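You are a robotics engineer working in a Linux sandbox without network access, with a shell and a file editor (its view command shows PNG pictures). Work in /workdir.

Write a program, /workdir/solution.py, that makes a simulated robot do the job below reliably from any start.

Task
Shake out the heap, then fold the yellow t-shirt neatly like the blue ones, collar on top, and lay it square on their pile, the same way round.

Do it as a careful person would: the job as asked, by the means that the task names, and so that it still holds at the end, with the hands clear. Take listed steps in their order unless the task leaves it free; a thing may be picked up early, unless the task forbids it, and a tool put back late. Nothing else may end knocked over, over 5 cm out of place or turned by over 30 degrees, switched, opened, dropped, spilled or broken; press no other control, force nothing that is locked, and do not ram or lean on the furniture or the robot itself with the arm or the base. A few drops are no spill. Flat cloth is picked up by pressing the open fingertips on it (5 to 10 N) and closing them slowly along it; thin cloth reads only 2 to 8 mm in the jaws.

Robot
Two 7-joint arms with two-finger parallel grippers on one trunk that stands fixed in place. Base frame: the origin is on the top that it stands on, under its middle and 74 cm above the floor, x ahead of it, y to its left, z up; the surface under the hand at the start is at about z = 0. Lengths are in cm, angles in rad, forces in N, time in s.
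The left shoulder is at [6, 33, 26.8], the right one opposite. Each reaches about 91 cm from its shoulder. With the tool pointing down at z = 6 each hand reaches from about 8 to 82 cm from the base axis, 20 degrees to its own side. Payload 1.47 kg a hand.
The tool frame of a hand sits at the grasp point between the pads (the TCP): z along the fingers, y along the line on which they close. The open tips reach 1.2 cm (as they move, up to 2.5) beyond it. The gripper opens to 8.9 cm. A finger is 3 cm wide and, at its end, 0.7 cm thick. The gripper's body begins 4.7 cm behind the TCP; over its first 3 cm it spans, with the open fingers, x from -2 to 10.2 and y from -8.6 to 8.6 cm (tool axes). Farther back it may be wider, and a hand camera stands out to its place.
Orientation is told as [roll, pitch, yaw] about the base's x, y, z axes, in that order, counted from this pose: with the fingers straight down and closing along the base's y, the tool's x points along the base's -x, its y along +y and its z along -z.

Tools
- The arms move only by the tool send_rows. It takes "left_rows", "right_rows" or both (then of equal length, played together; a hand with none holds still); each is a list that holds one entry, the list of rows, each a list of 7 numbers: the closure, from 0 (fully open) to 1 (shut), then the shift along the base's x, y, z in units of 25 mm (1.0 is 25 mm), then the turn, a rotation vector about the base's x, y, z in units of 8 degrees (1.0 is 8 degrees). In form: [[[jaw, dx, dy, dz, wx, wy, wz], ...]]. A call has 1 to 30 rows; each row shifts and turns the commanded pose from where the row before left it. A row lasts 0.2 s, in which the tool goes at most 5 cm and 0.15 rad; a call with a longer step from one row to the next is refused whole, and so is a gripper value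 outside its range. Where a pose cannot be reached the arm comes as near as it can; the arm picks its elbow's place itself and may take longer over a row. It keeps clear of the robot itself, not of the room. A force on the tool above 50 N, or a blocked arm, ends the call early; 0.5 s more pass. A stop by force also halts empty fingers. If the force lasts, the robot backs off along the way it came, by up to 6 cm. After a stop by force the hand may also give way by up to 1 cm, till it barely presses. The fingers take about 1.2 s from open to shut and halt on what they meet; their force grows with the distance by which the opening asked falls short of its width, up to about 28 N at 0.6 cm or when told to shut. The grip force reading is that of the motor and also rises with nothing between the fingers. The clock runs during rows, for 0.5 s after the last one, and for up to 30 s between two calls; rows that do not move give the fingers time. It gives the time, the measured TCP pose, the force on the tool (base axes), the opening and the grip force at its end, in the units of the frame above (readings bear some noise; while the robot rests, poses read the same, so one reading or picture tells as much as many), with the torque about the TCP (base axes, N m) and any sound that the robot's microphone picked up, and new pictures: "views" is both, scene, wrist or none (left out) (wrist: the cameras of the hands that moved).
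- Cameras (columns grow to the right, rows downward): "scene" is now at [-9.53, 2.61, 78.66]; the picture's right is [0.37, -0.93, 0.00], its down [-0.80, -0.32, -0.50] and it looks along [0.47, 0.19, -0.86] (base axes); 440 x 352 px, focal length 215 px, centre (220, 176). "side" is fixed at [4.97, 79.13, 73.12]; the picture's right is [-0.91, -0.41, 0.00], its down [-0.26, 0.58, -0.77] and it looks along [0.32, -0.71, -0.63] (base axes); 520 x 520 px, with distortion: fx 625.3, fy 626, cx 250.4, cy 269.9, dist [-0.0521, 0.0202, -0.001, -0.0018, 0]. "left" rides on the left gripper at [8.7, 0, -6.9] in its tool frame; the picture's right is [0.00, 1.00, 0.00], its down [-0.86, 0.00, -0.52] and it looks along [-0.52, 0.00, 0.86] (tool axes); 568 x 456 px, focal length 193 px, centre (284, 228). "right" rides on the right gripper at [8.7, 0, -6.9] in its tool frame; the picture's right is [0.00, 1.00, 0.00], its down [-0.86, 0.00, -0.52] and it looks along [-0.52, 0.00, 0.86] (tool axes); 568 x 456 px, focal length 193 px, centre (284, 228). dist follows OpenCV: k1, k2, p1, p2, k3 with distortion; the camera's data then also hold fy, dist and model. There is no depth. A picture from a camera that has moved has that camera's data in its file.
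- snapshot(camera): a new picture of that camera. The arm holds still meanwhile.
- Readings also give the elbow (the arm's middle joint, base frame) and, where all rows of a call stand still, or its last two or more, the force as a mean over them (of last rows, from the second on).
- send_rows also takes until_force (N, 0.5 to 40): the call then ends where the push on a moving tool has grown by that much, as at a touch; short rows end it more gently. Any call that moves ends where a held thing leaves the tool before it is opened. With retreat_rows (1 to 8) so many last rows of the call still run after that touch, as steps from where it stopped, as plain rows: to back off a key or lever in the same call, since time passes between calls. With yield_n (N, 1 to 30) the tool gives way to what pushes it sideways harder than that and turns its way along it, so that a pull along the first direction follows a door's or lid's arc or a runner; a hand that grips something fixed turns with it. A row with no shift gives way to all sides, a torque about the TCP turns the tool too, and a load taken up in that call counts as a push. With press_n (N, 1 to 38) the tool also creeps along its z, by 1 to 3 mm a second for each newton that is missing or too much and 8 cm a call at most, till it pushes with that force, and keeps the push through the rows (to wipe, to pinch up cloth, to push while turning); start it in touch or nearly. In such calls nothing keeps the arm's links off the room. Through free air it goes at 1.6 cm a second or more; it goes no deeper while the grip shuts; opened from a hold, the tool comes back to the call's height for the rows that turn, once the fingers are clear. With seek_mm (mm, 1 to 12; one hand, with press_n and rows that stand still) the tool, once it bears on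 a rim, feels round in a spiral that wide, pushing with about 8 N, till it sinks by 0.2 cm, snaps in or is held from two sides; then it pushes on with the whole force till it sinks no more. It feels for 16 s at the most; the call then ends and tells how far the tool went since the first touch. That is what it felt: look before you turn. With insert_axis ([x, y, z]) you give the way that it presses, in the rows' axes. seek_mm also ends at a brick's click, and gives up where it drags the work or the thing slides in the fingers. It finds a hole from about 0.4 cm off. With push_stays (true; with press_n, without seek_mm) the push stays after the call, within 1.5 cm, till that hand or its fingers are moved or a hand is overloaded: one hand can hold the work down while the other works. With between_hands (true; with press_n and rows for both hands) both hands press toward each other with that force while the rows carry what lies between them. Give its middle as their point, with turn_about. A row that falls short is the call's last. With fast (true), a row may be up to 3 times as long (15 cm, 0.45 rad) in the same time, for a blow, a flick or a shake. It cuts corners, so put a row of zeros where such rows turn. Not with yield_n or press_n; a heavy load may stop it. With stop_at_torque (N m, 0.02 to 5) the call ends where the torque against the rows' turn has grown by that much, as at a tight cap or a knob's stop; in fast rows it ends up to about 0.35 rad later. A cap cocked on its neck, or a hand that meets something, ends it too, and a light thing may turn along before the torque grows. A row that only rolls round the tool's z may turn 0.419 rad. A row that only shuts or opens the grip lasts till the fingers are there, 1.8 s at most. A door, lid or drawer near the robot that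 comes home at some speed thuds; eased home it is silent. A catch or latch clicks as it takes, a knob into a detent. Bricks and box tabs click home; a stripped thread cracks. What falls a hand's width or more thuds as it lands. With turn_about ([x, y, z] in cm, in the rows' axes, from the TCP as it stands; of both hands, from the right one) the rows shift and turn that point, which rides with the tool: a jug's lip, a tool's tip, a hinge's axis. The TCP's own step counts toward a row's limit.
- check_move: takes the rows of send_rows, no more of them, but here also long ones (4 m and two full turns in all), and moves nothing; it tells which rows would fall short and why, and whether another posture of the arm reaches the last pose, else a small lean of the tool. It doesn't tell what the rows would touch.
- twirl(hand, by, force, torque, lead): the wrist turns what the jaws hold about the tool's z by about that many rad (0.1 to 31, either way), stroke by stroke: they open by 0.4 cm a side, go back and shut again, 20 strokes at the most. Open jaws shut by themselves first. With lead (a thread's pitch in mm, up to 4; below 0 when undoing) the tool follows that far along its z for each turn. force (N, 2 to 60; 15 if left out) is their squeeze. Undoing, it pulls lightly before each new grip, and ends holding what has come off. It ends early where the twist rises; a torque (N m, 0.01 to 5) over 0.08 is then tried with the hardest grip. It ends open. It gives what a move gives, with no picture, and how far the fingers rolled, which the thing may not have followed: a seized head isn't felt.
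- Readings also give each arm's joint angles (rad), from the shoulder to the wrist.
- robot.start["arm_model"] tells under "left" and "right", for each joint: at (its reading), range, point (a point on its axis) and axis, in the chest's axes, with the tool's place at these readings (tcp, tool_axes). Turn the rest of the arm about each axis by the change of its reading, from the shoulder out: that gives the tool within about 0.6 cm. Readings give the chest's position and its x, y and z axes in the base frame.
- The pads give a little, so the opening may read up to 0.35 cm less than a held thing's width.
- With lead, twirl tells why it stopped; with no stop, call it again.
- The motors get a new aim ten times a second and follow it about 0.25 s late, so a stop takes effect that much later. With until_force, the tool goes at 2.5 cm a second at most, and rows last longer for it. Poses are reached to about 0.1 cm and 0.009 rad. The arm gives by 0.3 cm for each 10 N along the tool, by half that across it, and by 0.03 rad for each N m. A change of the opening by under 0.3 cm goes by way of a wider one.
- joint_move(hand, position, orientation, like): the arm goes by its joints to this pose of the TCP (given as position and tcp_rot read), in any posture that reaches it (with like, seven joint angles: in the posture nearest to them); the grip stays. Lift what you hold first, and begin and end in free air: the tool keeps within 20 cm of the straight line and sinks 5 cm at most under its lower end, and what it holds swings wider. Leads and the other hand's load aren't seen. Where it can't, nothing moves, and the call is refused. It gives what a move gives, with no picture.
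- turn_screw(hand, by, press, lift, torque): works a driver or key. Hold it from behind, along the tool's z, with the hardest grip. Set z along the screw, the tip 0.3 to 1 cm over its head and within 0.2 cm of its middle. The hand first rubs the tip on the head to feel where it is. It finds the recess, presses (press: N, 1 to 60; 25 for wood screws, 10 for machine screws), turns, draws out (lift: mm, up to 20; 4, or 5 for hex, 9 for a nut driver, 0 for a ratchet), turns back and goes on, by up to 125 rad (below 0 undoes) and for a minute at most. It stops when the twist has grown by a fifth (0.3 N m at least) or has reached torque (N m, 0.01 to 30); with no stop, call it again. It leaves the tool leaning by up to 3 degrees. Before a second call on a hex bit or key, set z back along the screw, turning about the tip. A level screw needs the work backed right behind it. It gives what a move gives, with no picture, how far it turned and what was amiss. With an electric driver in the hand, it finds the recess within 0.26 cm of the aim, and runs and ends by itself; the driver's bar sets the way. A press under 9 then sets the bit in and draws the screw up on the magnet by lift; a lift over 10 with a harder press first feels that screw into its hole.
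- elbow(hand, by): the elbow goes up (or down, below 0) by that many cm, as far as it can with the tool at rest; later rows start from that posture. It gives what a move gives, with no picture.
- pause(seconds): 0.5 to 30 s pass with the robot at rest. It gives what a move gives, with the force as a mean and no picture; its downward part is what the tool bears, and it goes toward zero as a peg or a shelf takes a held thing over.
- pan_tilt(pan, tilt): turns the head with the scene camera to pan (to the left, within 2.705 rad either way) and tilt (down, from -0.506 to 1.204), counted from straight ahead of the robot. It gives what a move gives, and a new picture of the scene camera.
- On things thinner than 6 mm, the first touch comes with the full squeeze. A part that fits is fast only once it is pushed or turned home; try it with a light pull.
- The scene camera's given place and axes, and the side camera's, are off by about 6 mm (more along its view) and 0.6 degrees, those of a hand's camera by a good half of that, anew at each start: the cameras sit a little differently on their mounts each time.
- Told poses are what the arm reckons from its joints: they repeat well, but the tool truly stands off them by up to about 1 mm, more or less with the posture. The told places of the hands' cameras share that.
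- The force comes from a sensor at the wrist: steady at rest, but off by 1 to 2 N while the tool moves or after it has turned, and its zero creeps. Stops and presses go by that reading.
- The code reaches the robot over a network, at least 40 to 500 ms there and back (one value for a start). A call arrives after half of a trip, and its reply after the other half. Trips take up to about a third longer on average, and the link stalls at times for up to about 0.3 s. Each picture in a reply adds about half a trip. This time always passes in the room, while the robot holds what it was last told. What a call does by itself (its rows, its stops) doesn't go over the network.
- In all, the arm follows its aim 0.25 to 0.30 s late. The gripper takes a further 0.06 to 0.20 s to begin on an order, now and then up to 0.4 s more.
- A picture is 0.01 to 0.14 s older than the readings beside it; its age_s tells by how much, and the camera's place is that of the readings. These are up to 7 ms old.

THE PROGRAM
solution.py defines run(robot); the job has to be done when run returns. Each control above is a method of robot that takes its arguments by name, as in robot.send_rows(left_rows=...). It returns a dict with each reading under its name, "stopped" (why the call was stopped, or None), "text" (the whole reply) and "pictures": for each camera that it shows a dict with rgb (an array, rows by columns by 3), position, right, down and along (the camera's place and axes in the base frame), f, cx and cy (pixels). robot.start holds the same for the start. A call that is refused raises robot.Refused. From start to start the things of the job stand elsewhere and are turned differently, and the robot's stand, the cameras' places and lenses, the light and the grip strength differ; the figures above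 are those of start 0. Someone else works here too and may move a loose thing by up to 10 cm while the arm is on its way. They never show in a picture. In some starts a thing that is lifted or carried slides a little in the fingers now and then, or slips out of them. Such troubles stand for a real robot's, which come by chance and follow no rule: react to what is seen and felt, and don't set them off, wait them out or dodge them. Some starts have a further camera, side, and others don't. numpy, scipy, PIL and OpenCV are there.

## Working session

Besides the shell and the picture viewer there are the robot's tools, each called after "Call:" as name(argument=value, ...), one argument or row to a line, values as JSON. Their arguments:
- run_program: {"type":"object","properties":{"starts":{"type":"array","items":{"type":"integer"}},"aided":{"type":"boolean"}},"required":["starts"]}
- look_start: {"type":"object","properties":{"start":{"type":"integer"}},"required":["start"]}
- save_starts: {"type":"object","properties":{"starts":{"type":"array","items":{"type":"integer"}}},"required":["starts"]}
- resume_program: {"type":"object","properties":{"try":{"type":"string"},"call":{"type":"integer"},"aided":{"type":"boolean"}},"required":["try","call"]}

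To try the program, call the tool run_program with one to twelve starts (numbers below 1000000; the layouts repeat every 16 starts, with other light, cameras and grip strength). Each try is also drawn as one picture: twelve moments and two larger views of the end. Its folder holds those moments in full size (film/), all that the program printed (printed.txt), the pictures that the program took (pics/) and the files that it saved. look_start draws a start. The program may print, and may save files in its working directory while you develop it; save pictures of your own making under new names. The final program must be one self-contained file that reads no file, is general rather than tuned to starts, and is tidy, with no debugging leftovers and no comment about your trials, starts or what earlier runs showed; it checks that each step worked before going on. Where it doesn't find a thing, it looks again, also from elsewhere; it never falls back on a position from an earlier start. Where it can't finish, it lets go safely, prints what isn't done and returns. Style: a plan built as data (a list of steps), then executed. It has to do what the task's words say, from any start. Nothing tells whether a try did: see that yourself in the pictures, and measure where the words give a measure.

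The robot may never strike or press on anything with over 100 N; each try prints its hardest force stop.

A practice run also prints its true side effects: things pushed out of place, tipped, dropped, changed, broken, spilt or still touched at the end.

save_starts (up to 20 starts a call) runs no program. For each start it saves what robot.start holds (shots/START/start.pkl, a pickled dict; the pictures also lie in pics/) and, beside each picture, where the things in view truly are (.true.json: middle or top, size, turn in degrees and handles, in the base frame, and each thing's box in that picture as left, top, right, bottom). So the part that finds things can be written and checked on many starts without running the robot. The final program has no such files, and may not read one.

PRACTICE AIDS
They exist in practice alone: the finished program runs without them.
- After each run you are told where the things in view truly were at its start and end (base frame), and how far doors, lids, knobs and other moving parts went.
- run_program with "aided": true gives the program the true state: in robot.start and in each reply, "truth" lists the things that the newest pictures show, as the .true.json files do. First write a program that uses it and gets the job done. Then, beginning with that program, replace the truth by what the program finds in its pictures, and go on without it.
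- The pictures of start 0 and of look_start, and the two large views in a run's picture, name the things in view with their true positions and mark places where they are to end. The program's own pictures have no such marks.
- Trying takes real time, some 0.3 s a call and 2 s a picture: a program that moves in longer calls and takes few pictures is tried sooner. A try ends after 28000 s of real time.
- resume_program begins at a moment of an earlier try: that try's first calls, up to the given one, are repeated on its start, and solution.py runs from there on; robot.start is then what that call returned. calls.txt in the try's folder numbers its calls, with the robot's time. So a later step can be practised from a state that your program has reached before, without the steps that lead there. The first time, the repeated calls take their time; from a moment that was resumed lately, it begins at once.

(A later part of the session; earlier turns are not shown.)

```bash
cd /workdir && for f in exp2 exp3 exp9 exp8 exp10; do echo "#### $f"; cat src/$f.py; done; cat tools/fake.py tools/sheet.py tools/mont.py
```

```text
#### exp2
PINCH_JAW=0.5
def look(a,centre):
    p=at(centre+[-8,0],42)
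    if np.linalg.norm(p[:2]-SHOULDER['left'])<24: p[0]=6+math.sqrt(24**2-(p[1]-33)**2)
    q=at([30,min(centre[1]-40,-15)],38)
    a.follow([a.raised(HANDS,9),{'left':Pose(p,wound('left',p,0.0),0.0,0.2),'right':Pose(q,-1.2,0.0)}],views='wrist')
    return View(a.reply['pictures']['left'])
def grip_yaw(hand,xy,yaw,turn,later,outward_cost=0.0):
    lean=needed_lean(hand,at(xy,0))
    if lean is None: raise Setback('reach')
    if abs(lean)>0.08:
        b=bearing(hand,xy); off=wrap(2*(yaw-b))/2; lim=0.08/abs(lean)
        yaw=yaw-off+float(np.clip(off,-lim,lim))
    best=None
    for flip in (0,math.pi):
        y0=wound(hand,xy,yaw+flip); y1=y0+turn
        m=max(abs(y0-bearing(hand,xy)),abs(y1-bearing(hand,later)))
        m=max(m-2.4,0)*10+(1 if flip else 0)
        if lean<-0.02 and abs(y0-bearing(hand,xy))>1.8: m+=20
        if best is None or m<best[0]: best=(m,y0)
    return best[1]
def pinch(a,grips,over=9,jaw=PINCH_JAW):
    a.follow([{h:Pose(at(xy,over),yaw,jaw) for h,(xy,yaw) in grips.items()},
              {h:Pose(at(xy,3.0),yaw,jaw) for h,(xy,yaw) in grips.items()}])
    z={h:1.3*abs(math.sin(needed_lean(h,at(xy,0))))-0.4 for h,(xy,yaw) in grips.items()}
    a.follow([{**{h:a.pose[h].but(p=at(a.pose[h].p,z[h])) for h in grips},'rows':3}],touching=True)
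    a.follow([{**a.shifted(grips,[0,0,0.25],jaw=1.0),'rows':5},{**a.shifted(grips,[0,0,0.35],jaw=1.0),'rows':3}],touching=True)
def shake(a,hands,by,n=2,**kw):
    here=a.shifted(hands); there=a.shifted(hands,np.array(by))
    a.follow([there,there,here,here]*n,step=14.5,fast=True,**kw)
class Bar:
    """two hands as the ends of a level bar"""
    def __init__(s,a):
        s.a=a; l,r=a.pose['left'],a.pose['right']
        s.mid=(l.p+r.p)/2; s.head=heading(l.p-r.p); s.width=np.linalg.norm((l.p-r.p)[:2])
        s.rel={h:a.pose[h].yaw-s.head for h in HANDS}
    def poses(s,mid,head,width):
        return {h:Pose(np.array(mid)+SIDE[h]*width/2*at(direction(head),0),head+s.rel[h],1.0) for h in HANDS}
    def to(s,mid=None,head=None,width=None):
        mid=s.mid if mid is None else np.array(mid,float); head=s.head if head is None else s.head+wrap(head-s.head); width=width or s.width
        n=max(1,math.ceil(abs(head-s.head)/0.44))
        path=[s.poses(s.mid+(mid-s.mid)*i/n,s.head+(head-s.head)*i/n,s.width+(width-s.width)*i/n) for i in range(1,n+1)]
        s.mid,s.head,s.width=mid,head,width
        return path
def stretch(a,most,ease=0.6):
    b=Bar(a); a.follow(b.to(width=b.width+most),step=0.4,until_force=1.5)
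    b=Bar(a); trace('stretched',b.width); b.width-=ease; return b
def release(a,hands):
    a.follow([{h:a.pose[h].but(jaw=PINCH_JAW) for h in hands}],touching=True)
def lay(a,b,end,way,length,drag=3):
    """the bar ends at `end`, having moved along `way`"""
    start=end-way*(length+drag)
    path=b.to(at(start,length+4))+b.to(at(start+way*6,length-3))+b.to(at(end-way*3,4))+b.to(at(end,1.2))
    a.follow(path,step=4)
    release(a,HANDS)
def two_pinch(a,pts,yaws,head,mid):
    h0=heading(pts['left']-pts['right']); turn=wrap(head-h0); W=np.linalg.norm(pts['left']-pts['right'])
    pinch(a,{h:(pts[h],grip_yaw(h,pts[h],yaws[h],turn,mid+SIDE[h]*W/2*direction(head))) for h in HANDS})
def run(robot):
    a=Arms(robot)
    T=robot.start['truth']; yr=[t for t in T if t['name']=='blue link lead'][0]; far=68.4+yr['centre'][0]-29.8; yr=yr['corners'][0][1]
    var=int(round(true_shirt(robot.start)['centre'][0]*10))
    d={297:7,312:5,292:7,334:9,301:11,280:13,252:9,250:9,313:7,258:7,263:11,367:5,298:13,306:9,354:7,325:11}[var]; trace('variant',d)
    c=max(yr+19,0)
    views=[View(p,3.0,k!='scene') for k,p in robot.start['pictures'].items() if k!='side']
    heap=max((s for s in (v.shirt() for v in views) if s),key=lambda s:s.area)
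    v=look(a,heap.centre+[0,-4]); s=v.shirt(); tip=s.loose_end(); out=s.outward(tip); g=tip-2*out
    keep('heap',v,[tip,g],s,reply=a.reply)
    ys=max(yr+4,-10)
    A=np.array([44 if ys<0 else 41,min(ys+28,32)])
    a.follow([{'left':Pose(at(A+[-6,36],30),1.3,0.0)}])
    y0=grip_yaw('right',g,heading(out),0,A)
    pinch(a,{'right':(g,y0)})
    back=unit(np.array([28,A[1]-34])-A); y1=y0+wrap(heading(back)-heading(out))
    a.follow([a.shifted(['right'],[0,0,10]),{'right':Pose(at(A,59),y1,1.0)}])
    shake(a,['right'],[0,0,-8])
    p=at(A-back*4,30)
    a.follow([{'right':Pose(at(A-back*2,55),y1,1.0)},{'right':Pose(at(A+back*5,48),y1,1.0)},{'right':Pose(at(A+back*36,20),y1,1.0)}],step=4)
    a.follow([{'left':Pose(p,wound('left',p,heading(-back)),PINCH_JAW)}],views='wrist')
    v=View(a.reply['pictures']['left']); s=v.shirt(); tip=s.outline[np.argmin(s.outline@back)]; out=s.outward(tip); g=tip-2*out
    keep('line',v,[tip,g],s,reply=a.reply)
    head=math.radians(75); end=np.array([25,ys])+26*direction(head); mid=end+[10,0]
    yl=grip_yaw('left',g,heading(-back)+0.5*wrap(heading(out)-heading(-back)),wrap(head-heading(-back)),mid+26*direction(head))
    pinch(a,{'left':(g,yl)})
    a.follow([a.shifted(['left'],[0,0,20])],touching=True)
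    b=Bar(a); a.follow(b.to(at(mid,40),head,48))
    b=stretch(a,12)
    shake(a,HANDS,[10,0,3],views='both')
    lay(a,b,end,across(direction(head)),32)
    v=look(a,np.array([41,ys+22])); s=v.shirt(); t=true_shirt(a.reply)
    i=int(np.argmin(np.linalg.norm(s.outline-t['neck'][:2],axis=1))); n=len(s.outline)
    sh=[]
    for sg in(1,-1):
        j=i
        while np.linalg.norm(s.outline[j%n]-s.outline[i])<5.8+d*0.95 and abs(j-i)<n//3: j+=sg
        e=s.outline[j%n]; o=s.outward(e,4); sh.append((e-1.5*o,o))
    S1=np.array(t['own_corners'][2][:2]); sh.sort(key=lambda q:np.linalg.norm(q[0]-S1))
    pts={'left':sh[0][0],'right':sh[1][0]}; h0=heading(pts['left']-pts['right'])
    keep('diag',v,list(pts.values()),s,reply=a.reply)
    mid=np.array([36,c])
    two_pinch(a,pts,{'left':h0,'right':h0+math.pi},math.pi/2,mid)
    b=Bar(a); a.follow(b.to(at(b.mid+0.5*at(s.centre-b.mid[:2],0),30),width=b.width-1)+b.to(at(mid,50),math.pi/2))
    b=stretch(a,6)
    shake(a,HANDS,[9,0,0],views='both')
    lay(a,b,np.array([far-7,c]),np.array([1,0]),43,drag=1)
    v=look(a,np.array([42,c])); s=v.shirt(); keep('flat',v,[],s,reply=a.reply); trace('area',s.area)
    # hem hold
    cs={h:s.outline[np.argmax(s.outline@[-1,SIDE[h]*0.6])] for h in HANDS}
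    pts={h:cs[h]-2*s.outward(cs[h]) for h in HANDS}; h0=heading(pts['left']-pts['right'])
    two_pinch(a,pts,{'left':h0,'right':h0+math.pi},math.pi/2,mid)
    b=Bar(a); a.follow(b.to(at([40,c],30),width=b.width-1)+b.to(at([44,c],50),math.pi/2))
    b=stretch(a,6)
    shake(a,HANDS,[-9,0,0],views='both')
    lay(a,b,np.array([far-49,c]),np.array([-1,0]),44,drag=1)
    v=look(a,np.array([42,c])); s=v.shirt(); keep('hem',v,list(pts.values()),s,reply=a.reply); trace('area',s.area)
_run=run
def run(robot):
    try: _run(robot)
    except Exception as e:
        import traceback; trace('FAIL',repr(e),traceback.format_exc()[-500:])
#### exp3
PINCH_JAW=0.5
PARK={'left':Pose([34,58,30],0.8,0.0),'right':Pose([32,-22,38],-0.3,0.0)}
def look(a,centre,z=42,plane=0.5):
    p=at(centre+np.array([-8,0]),z)
    if np.linalg.norm(p[:2]-SHOULDER['left'])<24: p[0]=6+math.sqrt(24**2-(p[1]-33)**2)
    q=at([30,min(centre[1]-40,-15)],38)
    a.follow([a.raised(HANDS,12),{'left':Pose(p,wound('left',p,0.0),0.0,0.2),'right':Pose(q,-0.6,0.0)}],views='both')
    return View(a.reply['pictures']['left'],plane)
def pick_yaw(hand,xy,closing,prefer):
    c=[wound(hand,xy,closing+s*math.pi/2) for s in(1,-1)]
    return min(c,key=lambda y:abs(wrap(y-prefer))+10*(abs(y-bearing(hand,xy))>2.9))
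def pinch(a,grips,floor=0.0,jaw=PINCH_JAW):
    """grips: hand -> (anchor, inward, yaw)"""
    half=8.9*(1-jaw)/2
    st={h:P-half*n for h,(P,n,y) in grips.items()}
    a.follow([{h:Pose(at(st[h],floor+9),g[2],jaw) for h,g in grips.items()},{h:Pose(at(st[h],floor+3),g[2],jaw) for h,g in grips.items()}])
    z={h:floor+1.3*abs(math.sin(needed_lean(h,at(st[h],0))))-0.4 for h in grips}
    a.follow([{**{h:a.pose[h].but(p=at(st[h],z[h])) for h in grips},'rows':3}],touching=True)
    a.follow([{**{h:Pose(at(g[0]-0.2*g[1],z[h]+0.25),g[2],1.0) for h,g in grips.items()},'rows':7},{**a.shifted(grips,[0,0,0],jaw=1.0),**{h:Pose(at(g[0]-0.2*g[1],z[h]+0.35),g[2],1.0) for h,g in grips.items()},'rows':3}],touching=True)
def release(a,hands,jaw=0.6):
    a.follow([{h:a.pose[h].but(jaw=jaw) for h in hands}],touching=True)
    a.follow([a.shifted(hands,[0,0,9])])
def flip(a,hand,edge,n,excess,bite,prefer,allow=0.5):
    P=edge+bite*n; r=excess-bite; F=P+r*n
    y=pick_yaw(hand,P,heading(n),prefer)
    pinch(a,{hand:(P,n,y)})
    end=F+(r-allow)*n
    a.follow([{hand:Pose(at(P+0.35*r*n,0.6*r+0.5),y,1.0)},{hand:Pose(at(F,0.85*r+0.5),y,1.0)},{hand:Pose(at(end-0.3*r*n,0.5*r+1),y,1.0)},{hand:Pose(at(end,1.5),y,1.0)}],step=2,touching=True)
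    release(a,[hand])
def frame(s,axis):
    for _ in range(3):
        n=across(axis); u=s.outline@axis; w=s.outline@n; lo,hi=u.min(),u.max(); L=hi-lo
        mids=[]
        for f in np.linspace(0.08,0.5,10):
            k=abs(u-lo-f*L)<0.5; mids.append((lo+f*L,(w[k].max()+w[k].min())/2))
        w0=np.mean([m[1] for m in mids]); tips=[np.argmax(u-100*(sg*(w-w0)<1)) for sg in(1,-1)]; hi=u[tips].mean(); mids+=[(hi,w[tips].mean())]*6
        mids=np.array(mids); b,c0=np.polyfit(mids[:,0],mids[:,1],1)
        top=hi*axis+(b*hi+c0)*n; axis=unit(axis+b*n)
    return top,axis,L
def local(s,top,axis):
    d=s.outline-top; return -d@axis,d@across(axis)
def run(robot):
    a=Arms(robot)
    v=View(robot.start['pictures']['left']); s=v.shirt(); top,axis,L=frame(s,np.array([1.,0])); n=across(axis)
    trace('frame',top,axis,L)
    W=10.75
    for hand,sg in(('right',-1),('left',1)):
        other='left' if hand=='right' else 'right'
        a.follow([{other:PARK[other]}])
        for st in(12.5,L-2.5):
            u,w=local(s,top,axis); k=abs(u-st)<1.5; e=(sg*w[k]).max(); edge=top-st*axis+sg*e*n
            trace('flip',hand,st,e)
            flip(a,hand,edge,-sg*n,e-W,2.5,0.0)
            if st<20 and hand=='left': continue
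            v=look(a,top-22*axis); s=v.shirt(); keep('side',v,[edge],s,[[top+W*n,top-W*n,top-W*n-L*axis,top+W*n-L*axis]],reply=a.reply)
            if st<20: a.follow([{other:PARK[other]}])
_run=run
def run(robot):
    try: _run(robot)
    except Exception as e:
        import traceback; trace('FAIL',repr(e),traceback.format_exc()[-500:])
#### exp9
def flip2(a,hand,edge,n,target,bite,top_z=1.5):
    """carry the cloth's edge point to target"""
    P=edge+bite*n; m=unit(target-edge); end=target-(bite+0.3)*m; r=np.linalg.norm(end-P)/2
    y=pick_yaw(hand,P,heading(n),0.0)
    pinch(a,{hand:(P,n,y)},jaw=0.55)
    a.follow([{hand:Pose(at(P+0.35*r*m,0.6*r+0.5),y,1.0)},{hand:Pose(at(P+r*m,0.85*r+0.5),y,1.0)},{hand:Pose(at(end-0.3*r*m,0.5*r+1),y,1.0)},{hand:Pose(at(end,top_z),y,1.0)}],step=2,touching=True)
    sweep(a,[hand],n,0.7)
def sweep(a,hands,way,z,far=3.0):
    a.follow([{**{h:Pose(at(a.pose[h].p[:2]+1.0*way,z+0.3),a.pose[h].yaw,0.75) for h in hands},'rows':3},
              {**{h:Pose(at(a.pose[h].p[:2]+(1.0+far)*way,z),a.pose[h].yaw,0.75) for h in hands},'rows':3}],touching=True)
    a.follow([a.shifted(hands,[0,0,9])])
def run(robot):
    a=Arms(robot)
    v=View(robot.start['pictures']['left']); s=v.shirt(); top,axis,L=frame(s,np.array([1.,0])); n=across(axis)
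    W=10.5; B=box(top-L/2*axis,axis,L,21.5)
    for hand,sg in(('right',-1),('left',1)):
        other='left' if hand=='right' else 'right'
        u,w=local(s,top,axis); k=abs(u-12.5)<1.5; e=(sg*w[k]).max()
        kk=(abs(u-L+6)<3); body=(sg*w[kk]).max(); uh=u[abs(sg*w-14)<2].max()
        a.follow([{other:PARK[other]}])
        if sg<0:
            flip2(a,hand,top-(uh-2)*axis+sg*body*n,-sg*n,top-(uh-2)*axis+sg*(2*(W-1.5)-body)*n,2.2)
            v=look(a,top-22*axis); s=v.shirt(); keep('side',v,[],s,[B],reply=a.reply); a.follow([{other:PARK[other]}])
            u,w=local(s,top,axis); k=abs(u-13)<1.5; e=(sg*w[k]).max()
            flip2(a,hand,top-13*axis+sg*e*n,-sg*n,top-13*axis+sg*(2*W-e)*n,2.2)
        else:
            flip2(a,hand,top-13*axis+sg*e*n,-sg*n,top-13*axis+sg*(2*W-e)*n,2.2)
            v=look(a,top-22*axis); s=v.shirt(); keep('side',v,[],s,[B],reply=a.reply)
            cn=s.outline[np.argmax(s.outline@(-axis*0.6+sg*n))]; o=s.outward(cn); d=unit(-sg*n-0.5*o)
            flip2(a,hand,cn+1.5*axis,-sg*n,top-(uh-1.0)*axis+sg*(2*(W-1.5)-body)*n,2.2)
        v=look(a,top-22*axis); s=v.shirt(); keep('side',v,[],s,[B],reply=a.reply)
    top,axis,L=frame(s,axis); n=across(axis); h0=heading(n); yaw={'left':h0,'right':h0-math.pi}
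    def edge(sg,which,off=8):
        u,w=local(s,top,axis); k=abs(w-sg*off)<1.0
        return u[k].max() if which else u[k].min()
    pinch(a,{h:(top-(edge(SIDE[h],1,7.3)-2.5)*axis+SIDE[h]*7.3*n,axis,yaw[h]) for h in HANDS},jaw=0.55)
    a.follow([a.shifted(HANDS,at(-2*axis,1.5)),a.shifted(HANDS,at(-7*axis,1.0))],step=2,touching=True)
    release(a,HANDS)
    v=look(a,top-28*axis); s=v.shirt(); top,axis,L=frame(s,axis); n=across(axis); keep('strip',v,[top],s,reply=a.reply)
    st={h:edge(SIDE[h],0)+3.0 for h in HANDS}; trace(st,L)
    pinch(a,{h:(top-st[h]*axis+SIDE[h]*8*n,-axis,yaw[h]) for h in HANDS},jaw=0.55)
    F=L/2+0.3
    def P(f,z): return {h:Pose(at(top-(F+f*(F-st[h]-1.0))*axis+SIDE[h]*8.2*n,z),yaw[h],1.0) for h in HANDS}
    r=F-4
    a.follow([P(-0.7,0.45*r),P(0,0.85*r),P(0.7,0.5*r),P(1,2.2)],step=3,touching=True)
    sweep(a,HANDS,-axis,1.2)
    v=look(a,top-30*axis,plane=2); s=v.shirt(); keep('packet',v,[],s,reply=a.reply)
    sc,ax,L,W=rect(s,axis); trace(sc,ax,L,W); n=across(ax)
    u=(s.outline-sc)@ax; w=(s.outline-sc)@n
    G={h:sc+(u[abs(w-SIDE[h]*8)<1].max()-3.2)*ax+SIDE[h]*8*n for h in HANDS}
    pinch(a,{h:(G[h],-ax,yaw[h]) for h in HANDS})
    def P(x,y,z): return {h:Pose([x,y+SIDE[h]*8.2,z],yaw[h],1.0) for h in HANDS}
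    a.follow([P(35,0,12),P(28,0,24),P(26,0,31),P(33,15,31)],step=3,touching=True,views='both'); _K[0]+=1; raw('hang',a.reply,['scene'])
    a.follow([P(35,15,22.5),P(39,15,20),P(46,15,15),P(54,15,6),P(57,15,1.5)],step=2.5,touching=True)
    release(a,HANDS)
    v=look(a,np.array([45,15]),plane=2); s=v.shirt(); keep('laid',v,[],s,reply=a.reply); trace(rect(s,ax))
#### exp8
def board(a):
    T=[t for t in a.reply['truth'] if t['name'] in('folded blue t-shirt','pile board')]; T.sort(key=lambda t:t['centre'][2])
    trace('P',*[(t['centre'],t['yaw']) for t in T])
    t=T[0]; return np.array(t['centre'][:2]),math.radians(t['yaw']+90),T[-1]
def see_pile(a,c):
    p=at(c+[9,0],42)
    if np.linalg.norm(p[:2]-SHOULDER['left'])<24: p[0]=6+math.sqrt(24**2-(p[1]-33)**2)
    a.follow([a.raised(['left'],14),{'left':Pose(p,0.0,0.0)}],views='wrist')
    v=View(a.reply['pictures']['left'],3); keep('pile',v,[],v.pile(),reply=a.reply)
    return board(a)
def push(a,c,th,goal,gth,k):
    """k: quarter turns from the board's axis to the push"""
    half=(14,11.5)[k%2]; f=th+k*math.pi/2
    def hand(c,f,gap,z):
        p=c-(half+1.5+gap)*direction(f)
        return {'left':Pose(at(p,z),f+off,0.0,nod)}
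    p0=c-half*direction(f); p1=goal-half*direction(f+gth-th)
    opts=[]
    for o in(0,math.pi):
        o2=wound('left',p0,f+o)-f
        opts.append((max(abs(f+o2-bearing('left',p0)),abs(f+gth-th+o2-bearing('left',p1))),o2,0.1 if o==0 else -0.1))
    _,off,nod=min(opts) if k!=1 else opts[1]; trace('push',k,opts)
    a.follow([hand(c,f,2.5,16),hand(c,f,2.5,-0.9)])
    n=8
    a.follow([hand(c,f,0,-0.9)]+[hand(c+(goal-c)*i/n,f+(gth-th)*i/n,0,-0.9) for i in range(1,n+1)],step=2,touching=True)
    a.follow([hand(goal,f+gth-th,2.5,0),hand(goal,f+gth-th,2.5,14)])
def run(robot):
    a=Arms(robot)
    v=View(robot.start['pictures']['left'],2); s=v.shirt(); sc,ax,L,W=rect(s,np.array([1.,0])); trace(sc,ax,L,W); n=across(ax)
    c,th,_=see_pile(a,np.array([15,60.]))
    goal=sc+(L/2+15.5)*ax; gth=heading(ax)
    push(a,c,th,np.array([goal[0],c[1]+5]),gth,0)
    c,th,_=see_pile(a,np.array([goal[0]-5,c[1]]))
    push(a,c,th,goal,gth,3)
    c,th,top=see_pile(a,goal-[12,0])
    pc=np.array(top['centre'][:2]); pa=direction(math.radians(top['yaw']+90)); nn=across(pa); h0=heading(n)
    yaw={'left':h0,'right':h0-math.pi}
    u=(s.outline-sc)@ax; w=(s.outline-sc)@n
    G={h:sc+(u[abs(w-SIDE[h]*8)<1].max()-3.2)*ax+SIDE[h]*8*n for h in HANDS}
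    a.follow([{h:Pose(at(G[h],25),yaw[h],0.5) for h in HANDS}])
    pinch(a,{h:(G[h],-ax,yaw[h]) for h in HANDS})
    def P(d,z): return {h:Pose(at(pc+d*pa+SIDE[h]*8.2*nn,z),yaw[h]+heading(pa)-heading(ax),1.0) for h in HANDS}
    a.follow([P(-17,6),P(-14,9),P(-6,10),P(4,8),P(9.5,6.5)],step=2,touching=True)
    release(a,HANDS)
    v=look(a,pc-[5,0],plane=7); keep('done',v,[],v.shirt(),[box(pc,pa,24.4,21.5)],reply=a.reply); c,th,top=board(a)
    push(a,c,th,c+[0,45],th,1)
    c,th,top=see_pile(a,c+[-10,45])
    pc=np.array(top['centre'][:2]); pa=direction(math.radians(top['yaw']+90))
    v=View(a.reply['pictures']['left'],7); keep('back',v,[],v.shirt(),[box(pc,pa,24.4,21.5)],reply=a.reply)
#### exp10
LEAN={'left':0.0,'right':0.0}; _nl=needed_lean; AUTO=[True]
def needed_lean(hand,p):
    return _nl(hand,p) if AUTO[0] else LEAN[hand]
def txt(r): return ' | '.join(l for l in r['text'].split('\n') if ': [' not in l and not l.startswith(('left_','right_','time','chest')))[:260]
def creep(a,hands,by,n,tag,**k):
    for i in range(n):
        want={h:a.pose[h].p+by for h in hands}
        try: ok=a.follow([a.shifted(hands,np.array(by,float))],**k)
        except Setback as e: trace('R',tag,'SB',str(e)[:100]); ok=False
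        miss={h:np.linalg.norm(a.pose[h].p-want[h]) for h in hands}
        if not ok or max(miss.values())>0.3: break
    trace('R',tag,{h:(a.pose[h].p.round(1).tolist(),np.round(a.reply[h+'_tcp_rot'],2).tolist(),np.round(a.reply[h+'_elbow']).tolist(),a.reply[h+'_joint angles']) for h in hands},txt(a.reply))
def run(robot):
    a=Arms(robot); PI=math.pi
    a.follow([{'left':Pose([40,35,30],PI/2,0.55),'right':Pose([35,-20,35],-PI/2,0.55)}])

    for y,hd,rel in ((28,1.3,0),(28,1.3,PI),(40,0.3,0),(40,0.3,PI)):
        ly=16*direction(hd); ry=hd-PI+rel+(0.2 if rel==0 and hd>1 else 0)
        try:
            a.follow([a.raised(HANDS,20),{'left':Pose([34+ly[0]*1.6,y+ly[1]*1.6,20],hd,0.55),'right':Pose([34,y,20],wound('right',[34,y],ry),0.55)}])
            a.follow([{'left':Pose([25+ly[0]*1.4,y+ly[1]*1.4,5],hd,0.55),'right':Pose([25,y,5],wound('right',[25,y],ry),0.55)}])
            creep(a,['left'],at(-direction(hd),0),12,f'gap {y} {hd} {rel}')
            creep(a,HANDS,[-1.5,0,0],6,f'near {y} {hd} {rel}')
            a.follow([a.shifted(HANDS,[6,0,0])]); a.follow([a.shifted(['left'],at(8*direction(hd),0))])
        except Setback as e: trace('R SB',e,txt(a.reply))
    a.follow([a.raised(HANDS,20),{'left':Pose([45,60,25],1.0,0.55)},{'right':Pose([35,-20,35],0,0.55)}])
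    AUTO[0]=False
    for lean,yaw,jaw in((0,PI/2,0.75),(0,PI/2,0.55),(0.2,PI/2,0.75),(0.4,PI/2,0.75),(0.8,PI/2,1.0),(0,PI/2,0.0),(0,0,0.55),(0,2.85,0.55),(0.3,2.85,0.55)):
        LEAN['left']=lean
        a.follow([{'left':Pose([55,33,10],yaw,jaw)},{'left':Pose([58,33,4],yaw,jaw)}])
        creep(a,['left'],[16,0,0],1,f'wall {lean} {yaw:.1f} {jaw}',step=0.4,until_force=4)
        a.follow([a.shifted(['left'],[-6,0,0])])
"""Kinematic stand-in for the robot: catches coding errors without the simulator."""
import pickle,sys,os,copy,math,numpy as np
from scipy.spatial.transform import Rotation as R
class Fake:
    class Refused(Exception): pass
    def __init__(s,n,pics=None):
        s.start=pickle.load(open(f'/workdir/shots/{n}/start.pkl','rb'))
        import json
        s.start['truth']=json.load(open(f'/workdir/shots/{n}/pics/000_scene.true.json'))['things']
        s.pics=[pickle.load(open('/workdir/'+p,'rb'))[0] for p in pics]
        if s.pics: s.start['pictures']=dict(s.start['pictures'],left=s.pics[0],right=s.pics[0])
        s.start['truth'].append({'name':'folded blue t-shirt','centre':[13,56,4],'yaw':-100,'size':[21.5,24.4,2.1]})
        s.r=dict(s.start); s.calls=0
    def send_rows(s,left_rows=None,right_rows=None,views=None,fast=False,**k):
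        r=s.r=dict(s.r); s.calls+=1
        for h,rows in(('left',left_rows),('right',right_rows)):
            if not rows: continue
            assert 1<=len(rows[0])<=30
            for row in rows[0]:
                m=3 if fast else 1
                assert np.linalg.norm(row[1:4])*2.5<=5*m+1e-6,row
                assert np.linalg.norm(row[4:])*math.radians(8)<=0.15*m+1e-6,row
                assert 0<=row[0]<=1,row
                r[h+'_position']=list(np.array(r[h+'_position'])+2.5*np.array(row[1:4]))
                r[h+'_tcp_rot']=list((R.from_rotvec(np.array(row[4:])*math.radians(8))*R.from_euler('xyz',r[h+'_tcp_rot'])).as_euler('xyz'))
                r[h+'_opening']=round(max(0.4,8.9*(1-row[0])),2)
        r['time_s']=round(r['time_s']+0.8+0.2*len((left_rows or right_rows)[0]),1)
        return r
if __name__=='__main__':
    os.makedirs('/tmp/fake',exist_ok=True); os.chdir('/tmp/fake'); sys.path.insert(0,'/workdir')
    import solution; solution.run(Fake(int(sys.argv[1]),sys.argv[2:]))
    os.system("grep -v '  #\\|   T ' log.txt | cut -c1-250| head -40; grep '  #' log.txt | tail -1 | cut -c1-40")
import sys,glob,re; sys.path.insert(0,'/workdir/tools')
from mont import mont
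# sheet.py RUN 'pattern,pattern' width [starts]
run=sys.argv[1]; pats=sys.argv[2].split(','); w=int(sys.argv[3]); cols=int(sys.argv[4]) if len(sys.argv)>4 else len(pats)
ds=sorted(glob.glob(f'/workdir/runs/{run}_start*'),key=lambda d:int(d.split('start')[1]))
if len(sys.argv)>5: ds=[d for d in ds if d.split('start')[1] in sys.argv[5].split(',')]
fs=[];ls=[]
for d in ds:
    for p in pats:
        every=p.endswith('+'); p=p.rstrip('+')
        g=sorted(glob.glob(f'{d}/v*{p}.jpg'))
        for f in (g if every else g[-1:] or ['none']): fs.append(f); ls.append(d.split('start')[1]+' '+f.split('/')[-1][1:-4])
mont(fs,'/workdir/view/a.png',cols,w,ls)
import sys,cv2,numpy as np
def mont(files,out,cols=4,w=440,labels=None):
    ims=[]
    for i,f in enumerate(files):
        im=cv2.imread(f) if isinstance(f,str) else f
        if im is None: im=np.zeros((100,125,3),np.uint8)
        im=cv2.resize(im,(w,int(im.shape[0]*w/im.shape[1])),interpolation=cv2.INTER_AREA if w<im.shape[1] else cv2.INTER_CUBIC)
        lab=labels[i] if labels else (f[-30:] if isinstance(f,str) else str(i))
        cv2.putText(im,lab,(3,14),0,0.45,(0,0,0),3);cv2.putText(im,lab,(3,14),0,0.45,(255,255,255),1)
        ims.append(im)
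    h=max(i.shape[0] for i in ims)
    ims=[np.pad(i,((0,h-i.shape[0]),(0,0),(0,0))) for i in ims]
    while len(ims)%cols: ims.append(np.zeros_like(ims[0]))
    cv2.imwrite(out,np.vstack([np.hstack(ims[i:i+cols]) for i in range(0,len(ims),cols)]))
if __name__=='__main__':
    mont(sys.argv[4:],sys.argv[1],int(sys.argv[2]),int(sys.argv[3]))
```

View /workdir/start0/pics/000_scene.png

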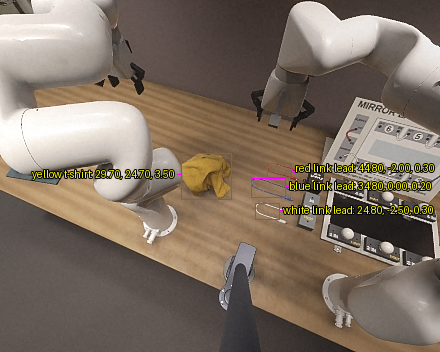

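```bash
cd /workdir && ls runs/008_start7 runs/018_start7 runs/017_start7 && python3 tools/mont.py view/a.png 4 480 $(for i in 0 1 2 3 4 5 6 7 8 9 10 11 12 13 14 15; do echo shots/$i/pics/000_scene.png; done)
```

```text
runs/008_start7:
calls.txt
film
film.png
log.txt
pics
printed.txt
solution.py
v01_heap.jpg
v01_heap.pkl
v02_line.jpg
v02_line.pkl
v03_diag.jpg
v03_diag.pkl
v04_flat.jpg
v04_flat.pkl
v05_hem.jpg
v05_hem.pkl

runs/017_start7:
calls.txt
film
film.png
log.txt
pics
printed.txt
solution.py
v01_pile.jpg
v01_pile.pkl
v02_pile.jpg
v02_pile.pkl
v03_pile.jpg
v03_pile.pkl
v04_done.jpg
v04_done.pkl
v05_pile.jpg
v05_pile.pkl
v06_back.jpg
v06_back.pkl

runs/018_start7:
calls.txt
film
film.png
log.txt
pics
printed.txt
solution.py
v01_side.jpg
v01_side.pkl
v02_side.jpg
v02_side.pkl
v03_side.jpg
v03_side.pkl
v04_side.jpg
v04_side.pkl
v05_strip.jpg
v05_strip.pkl
v06_packet.jpg
v06_packet.pkl
v07_hang_scene.jpg
v08_laid.jpg
v08_laid.pkl
```

View /workdir/view/a.png

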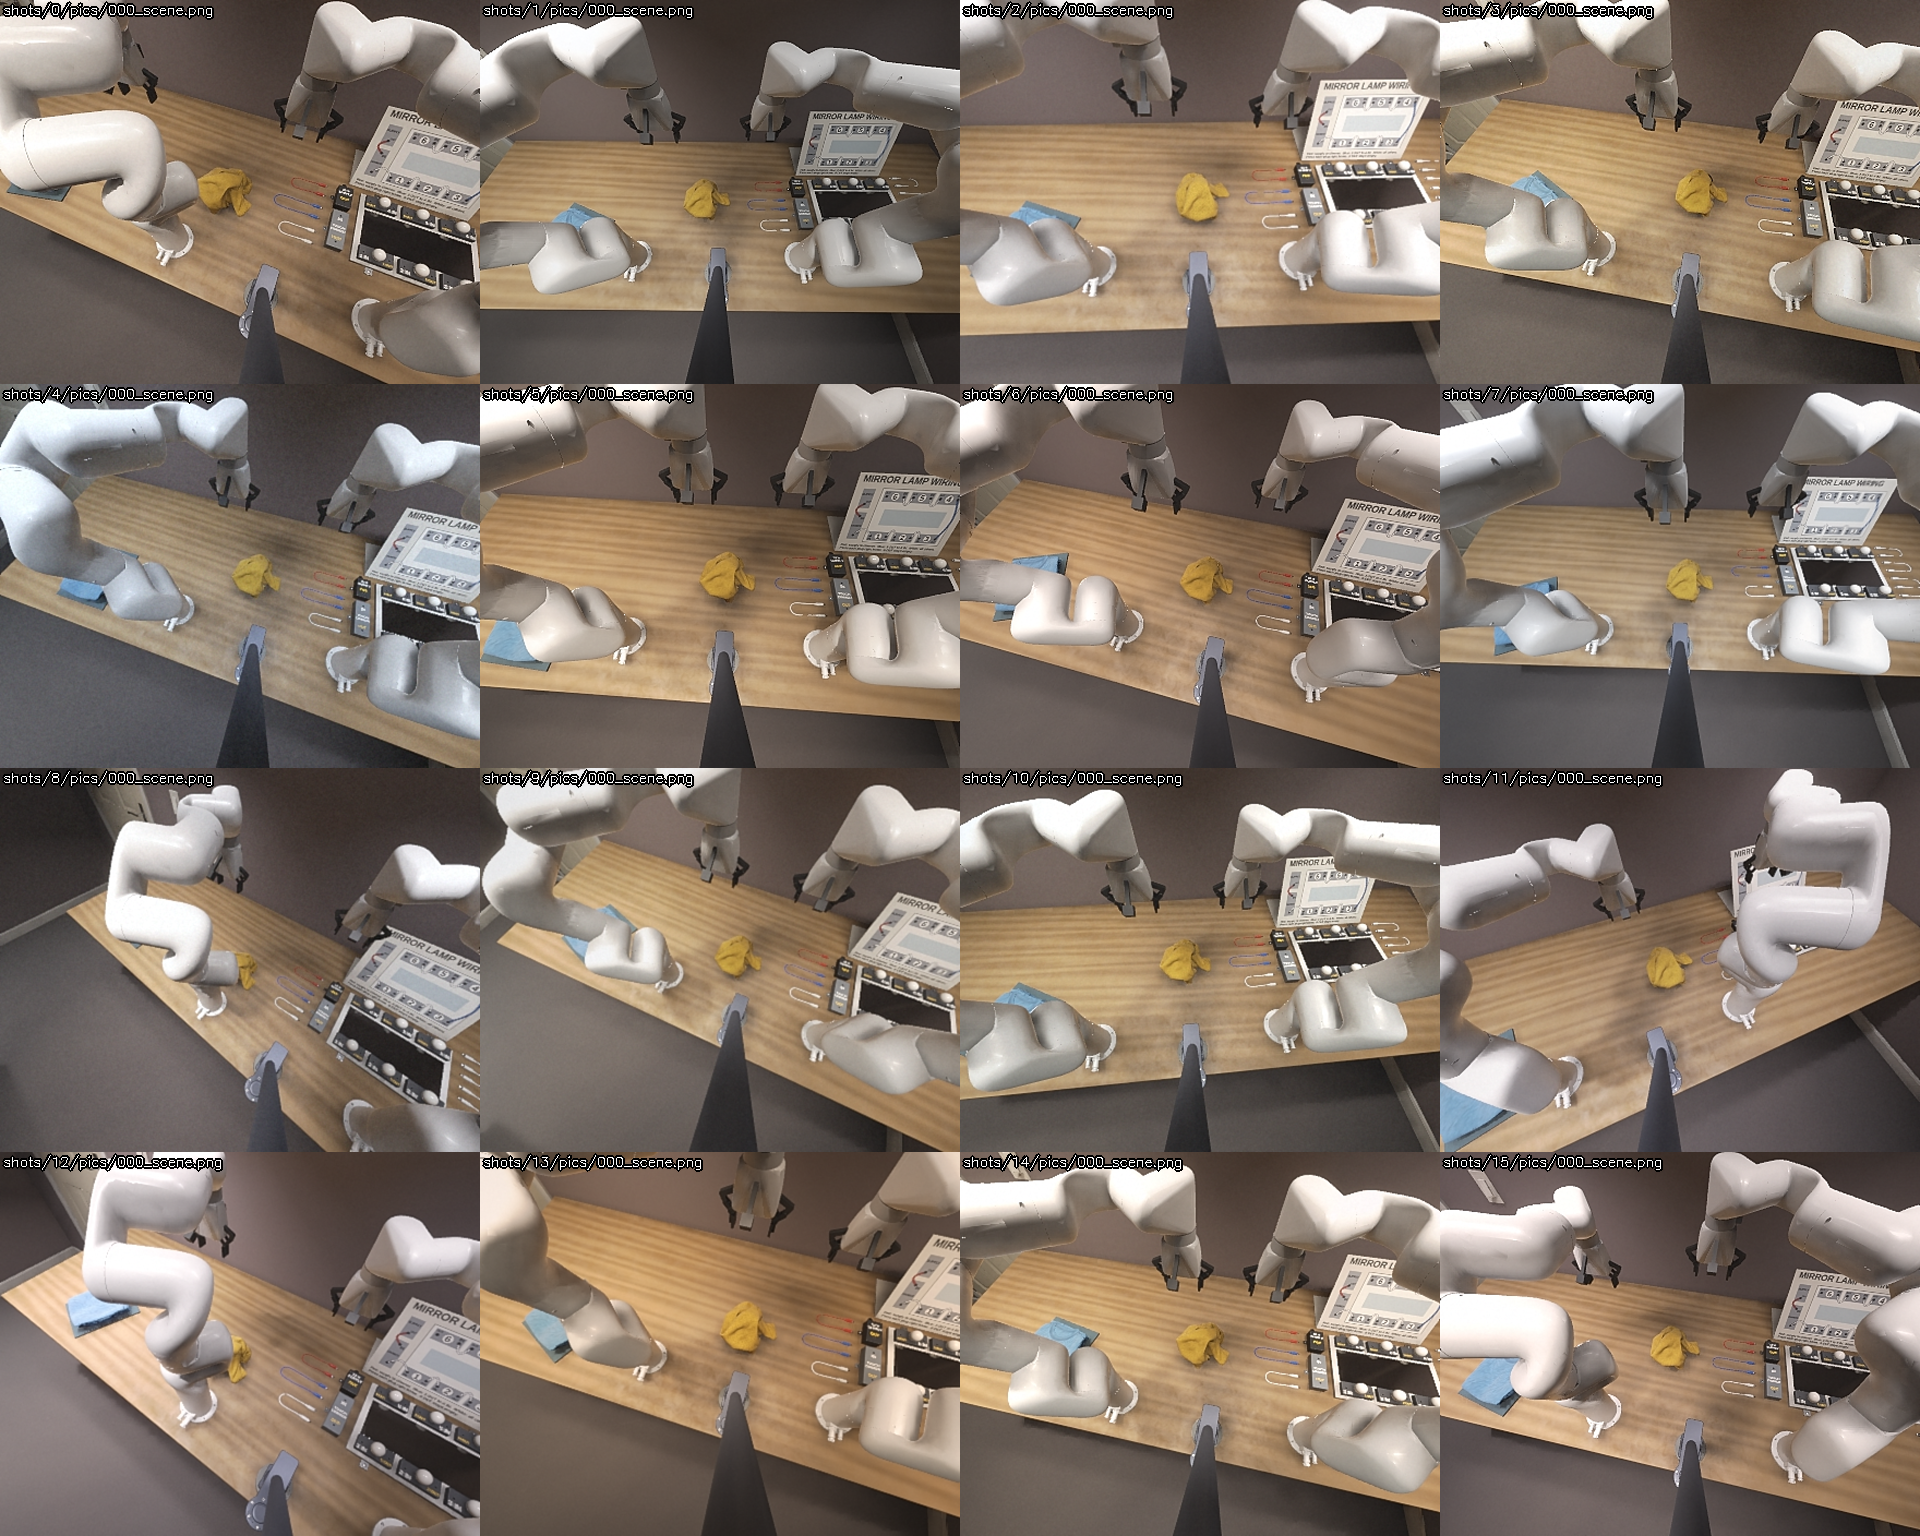

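```bash
cd /workdir && python3 tools/sheet.py 008 heap,line,diag,flat,hem 380 5 1,7,8,12 2>/dev/null; python3 tools/mont.py view/b.png 5 380 runs/018_start7/v0[1-6]*.jpg runs/017_start7/v0[1346]*.jpg
```

```text
(no output)
```

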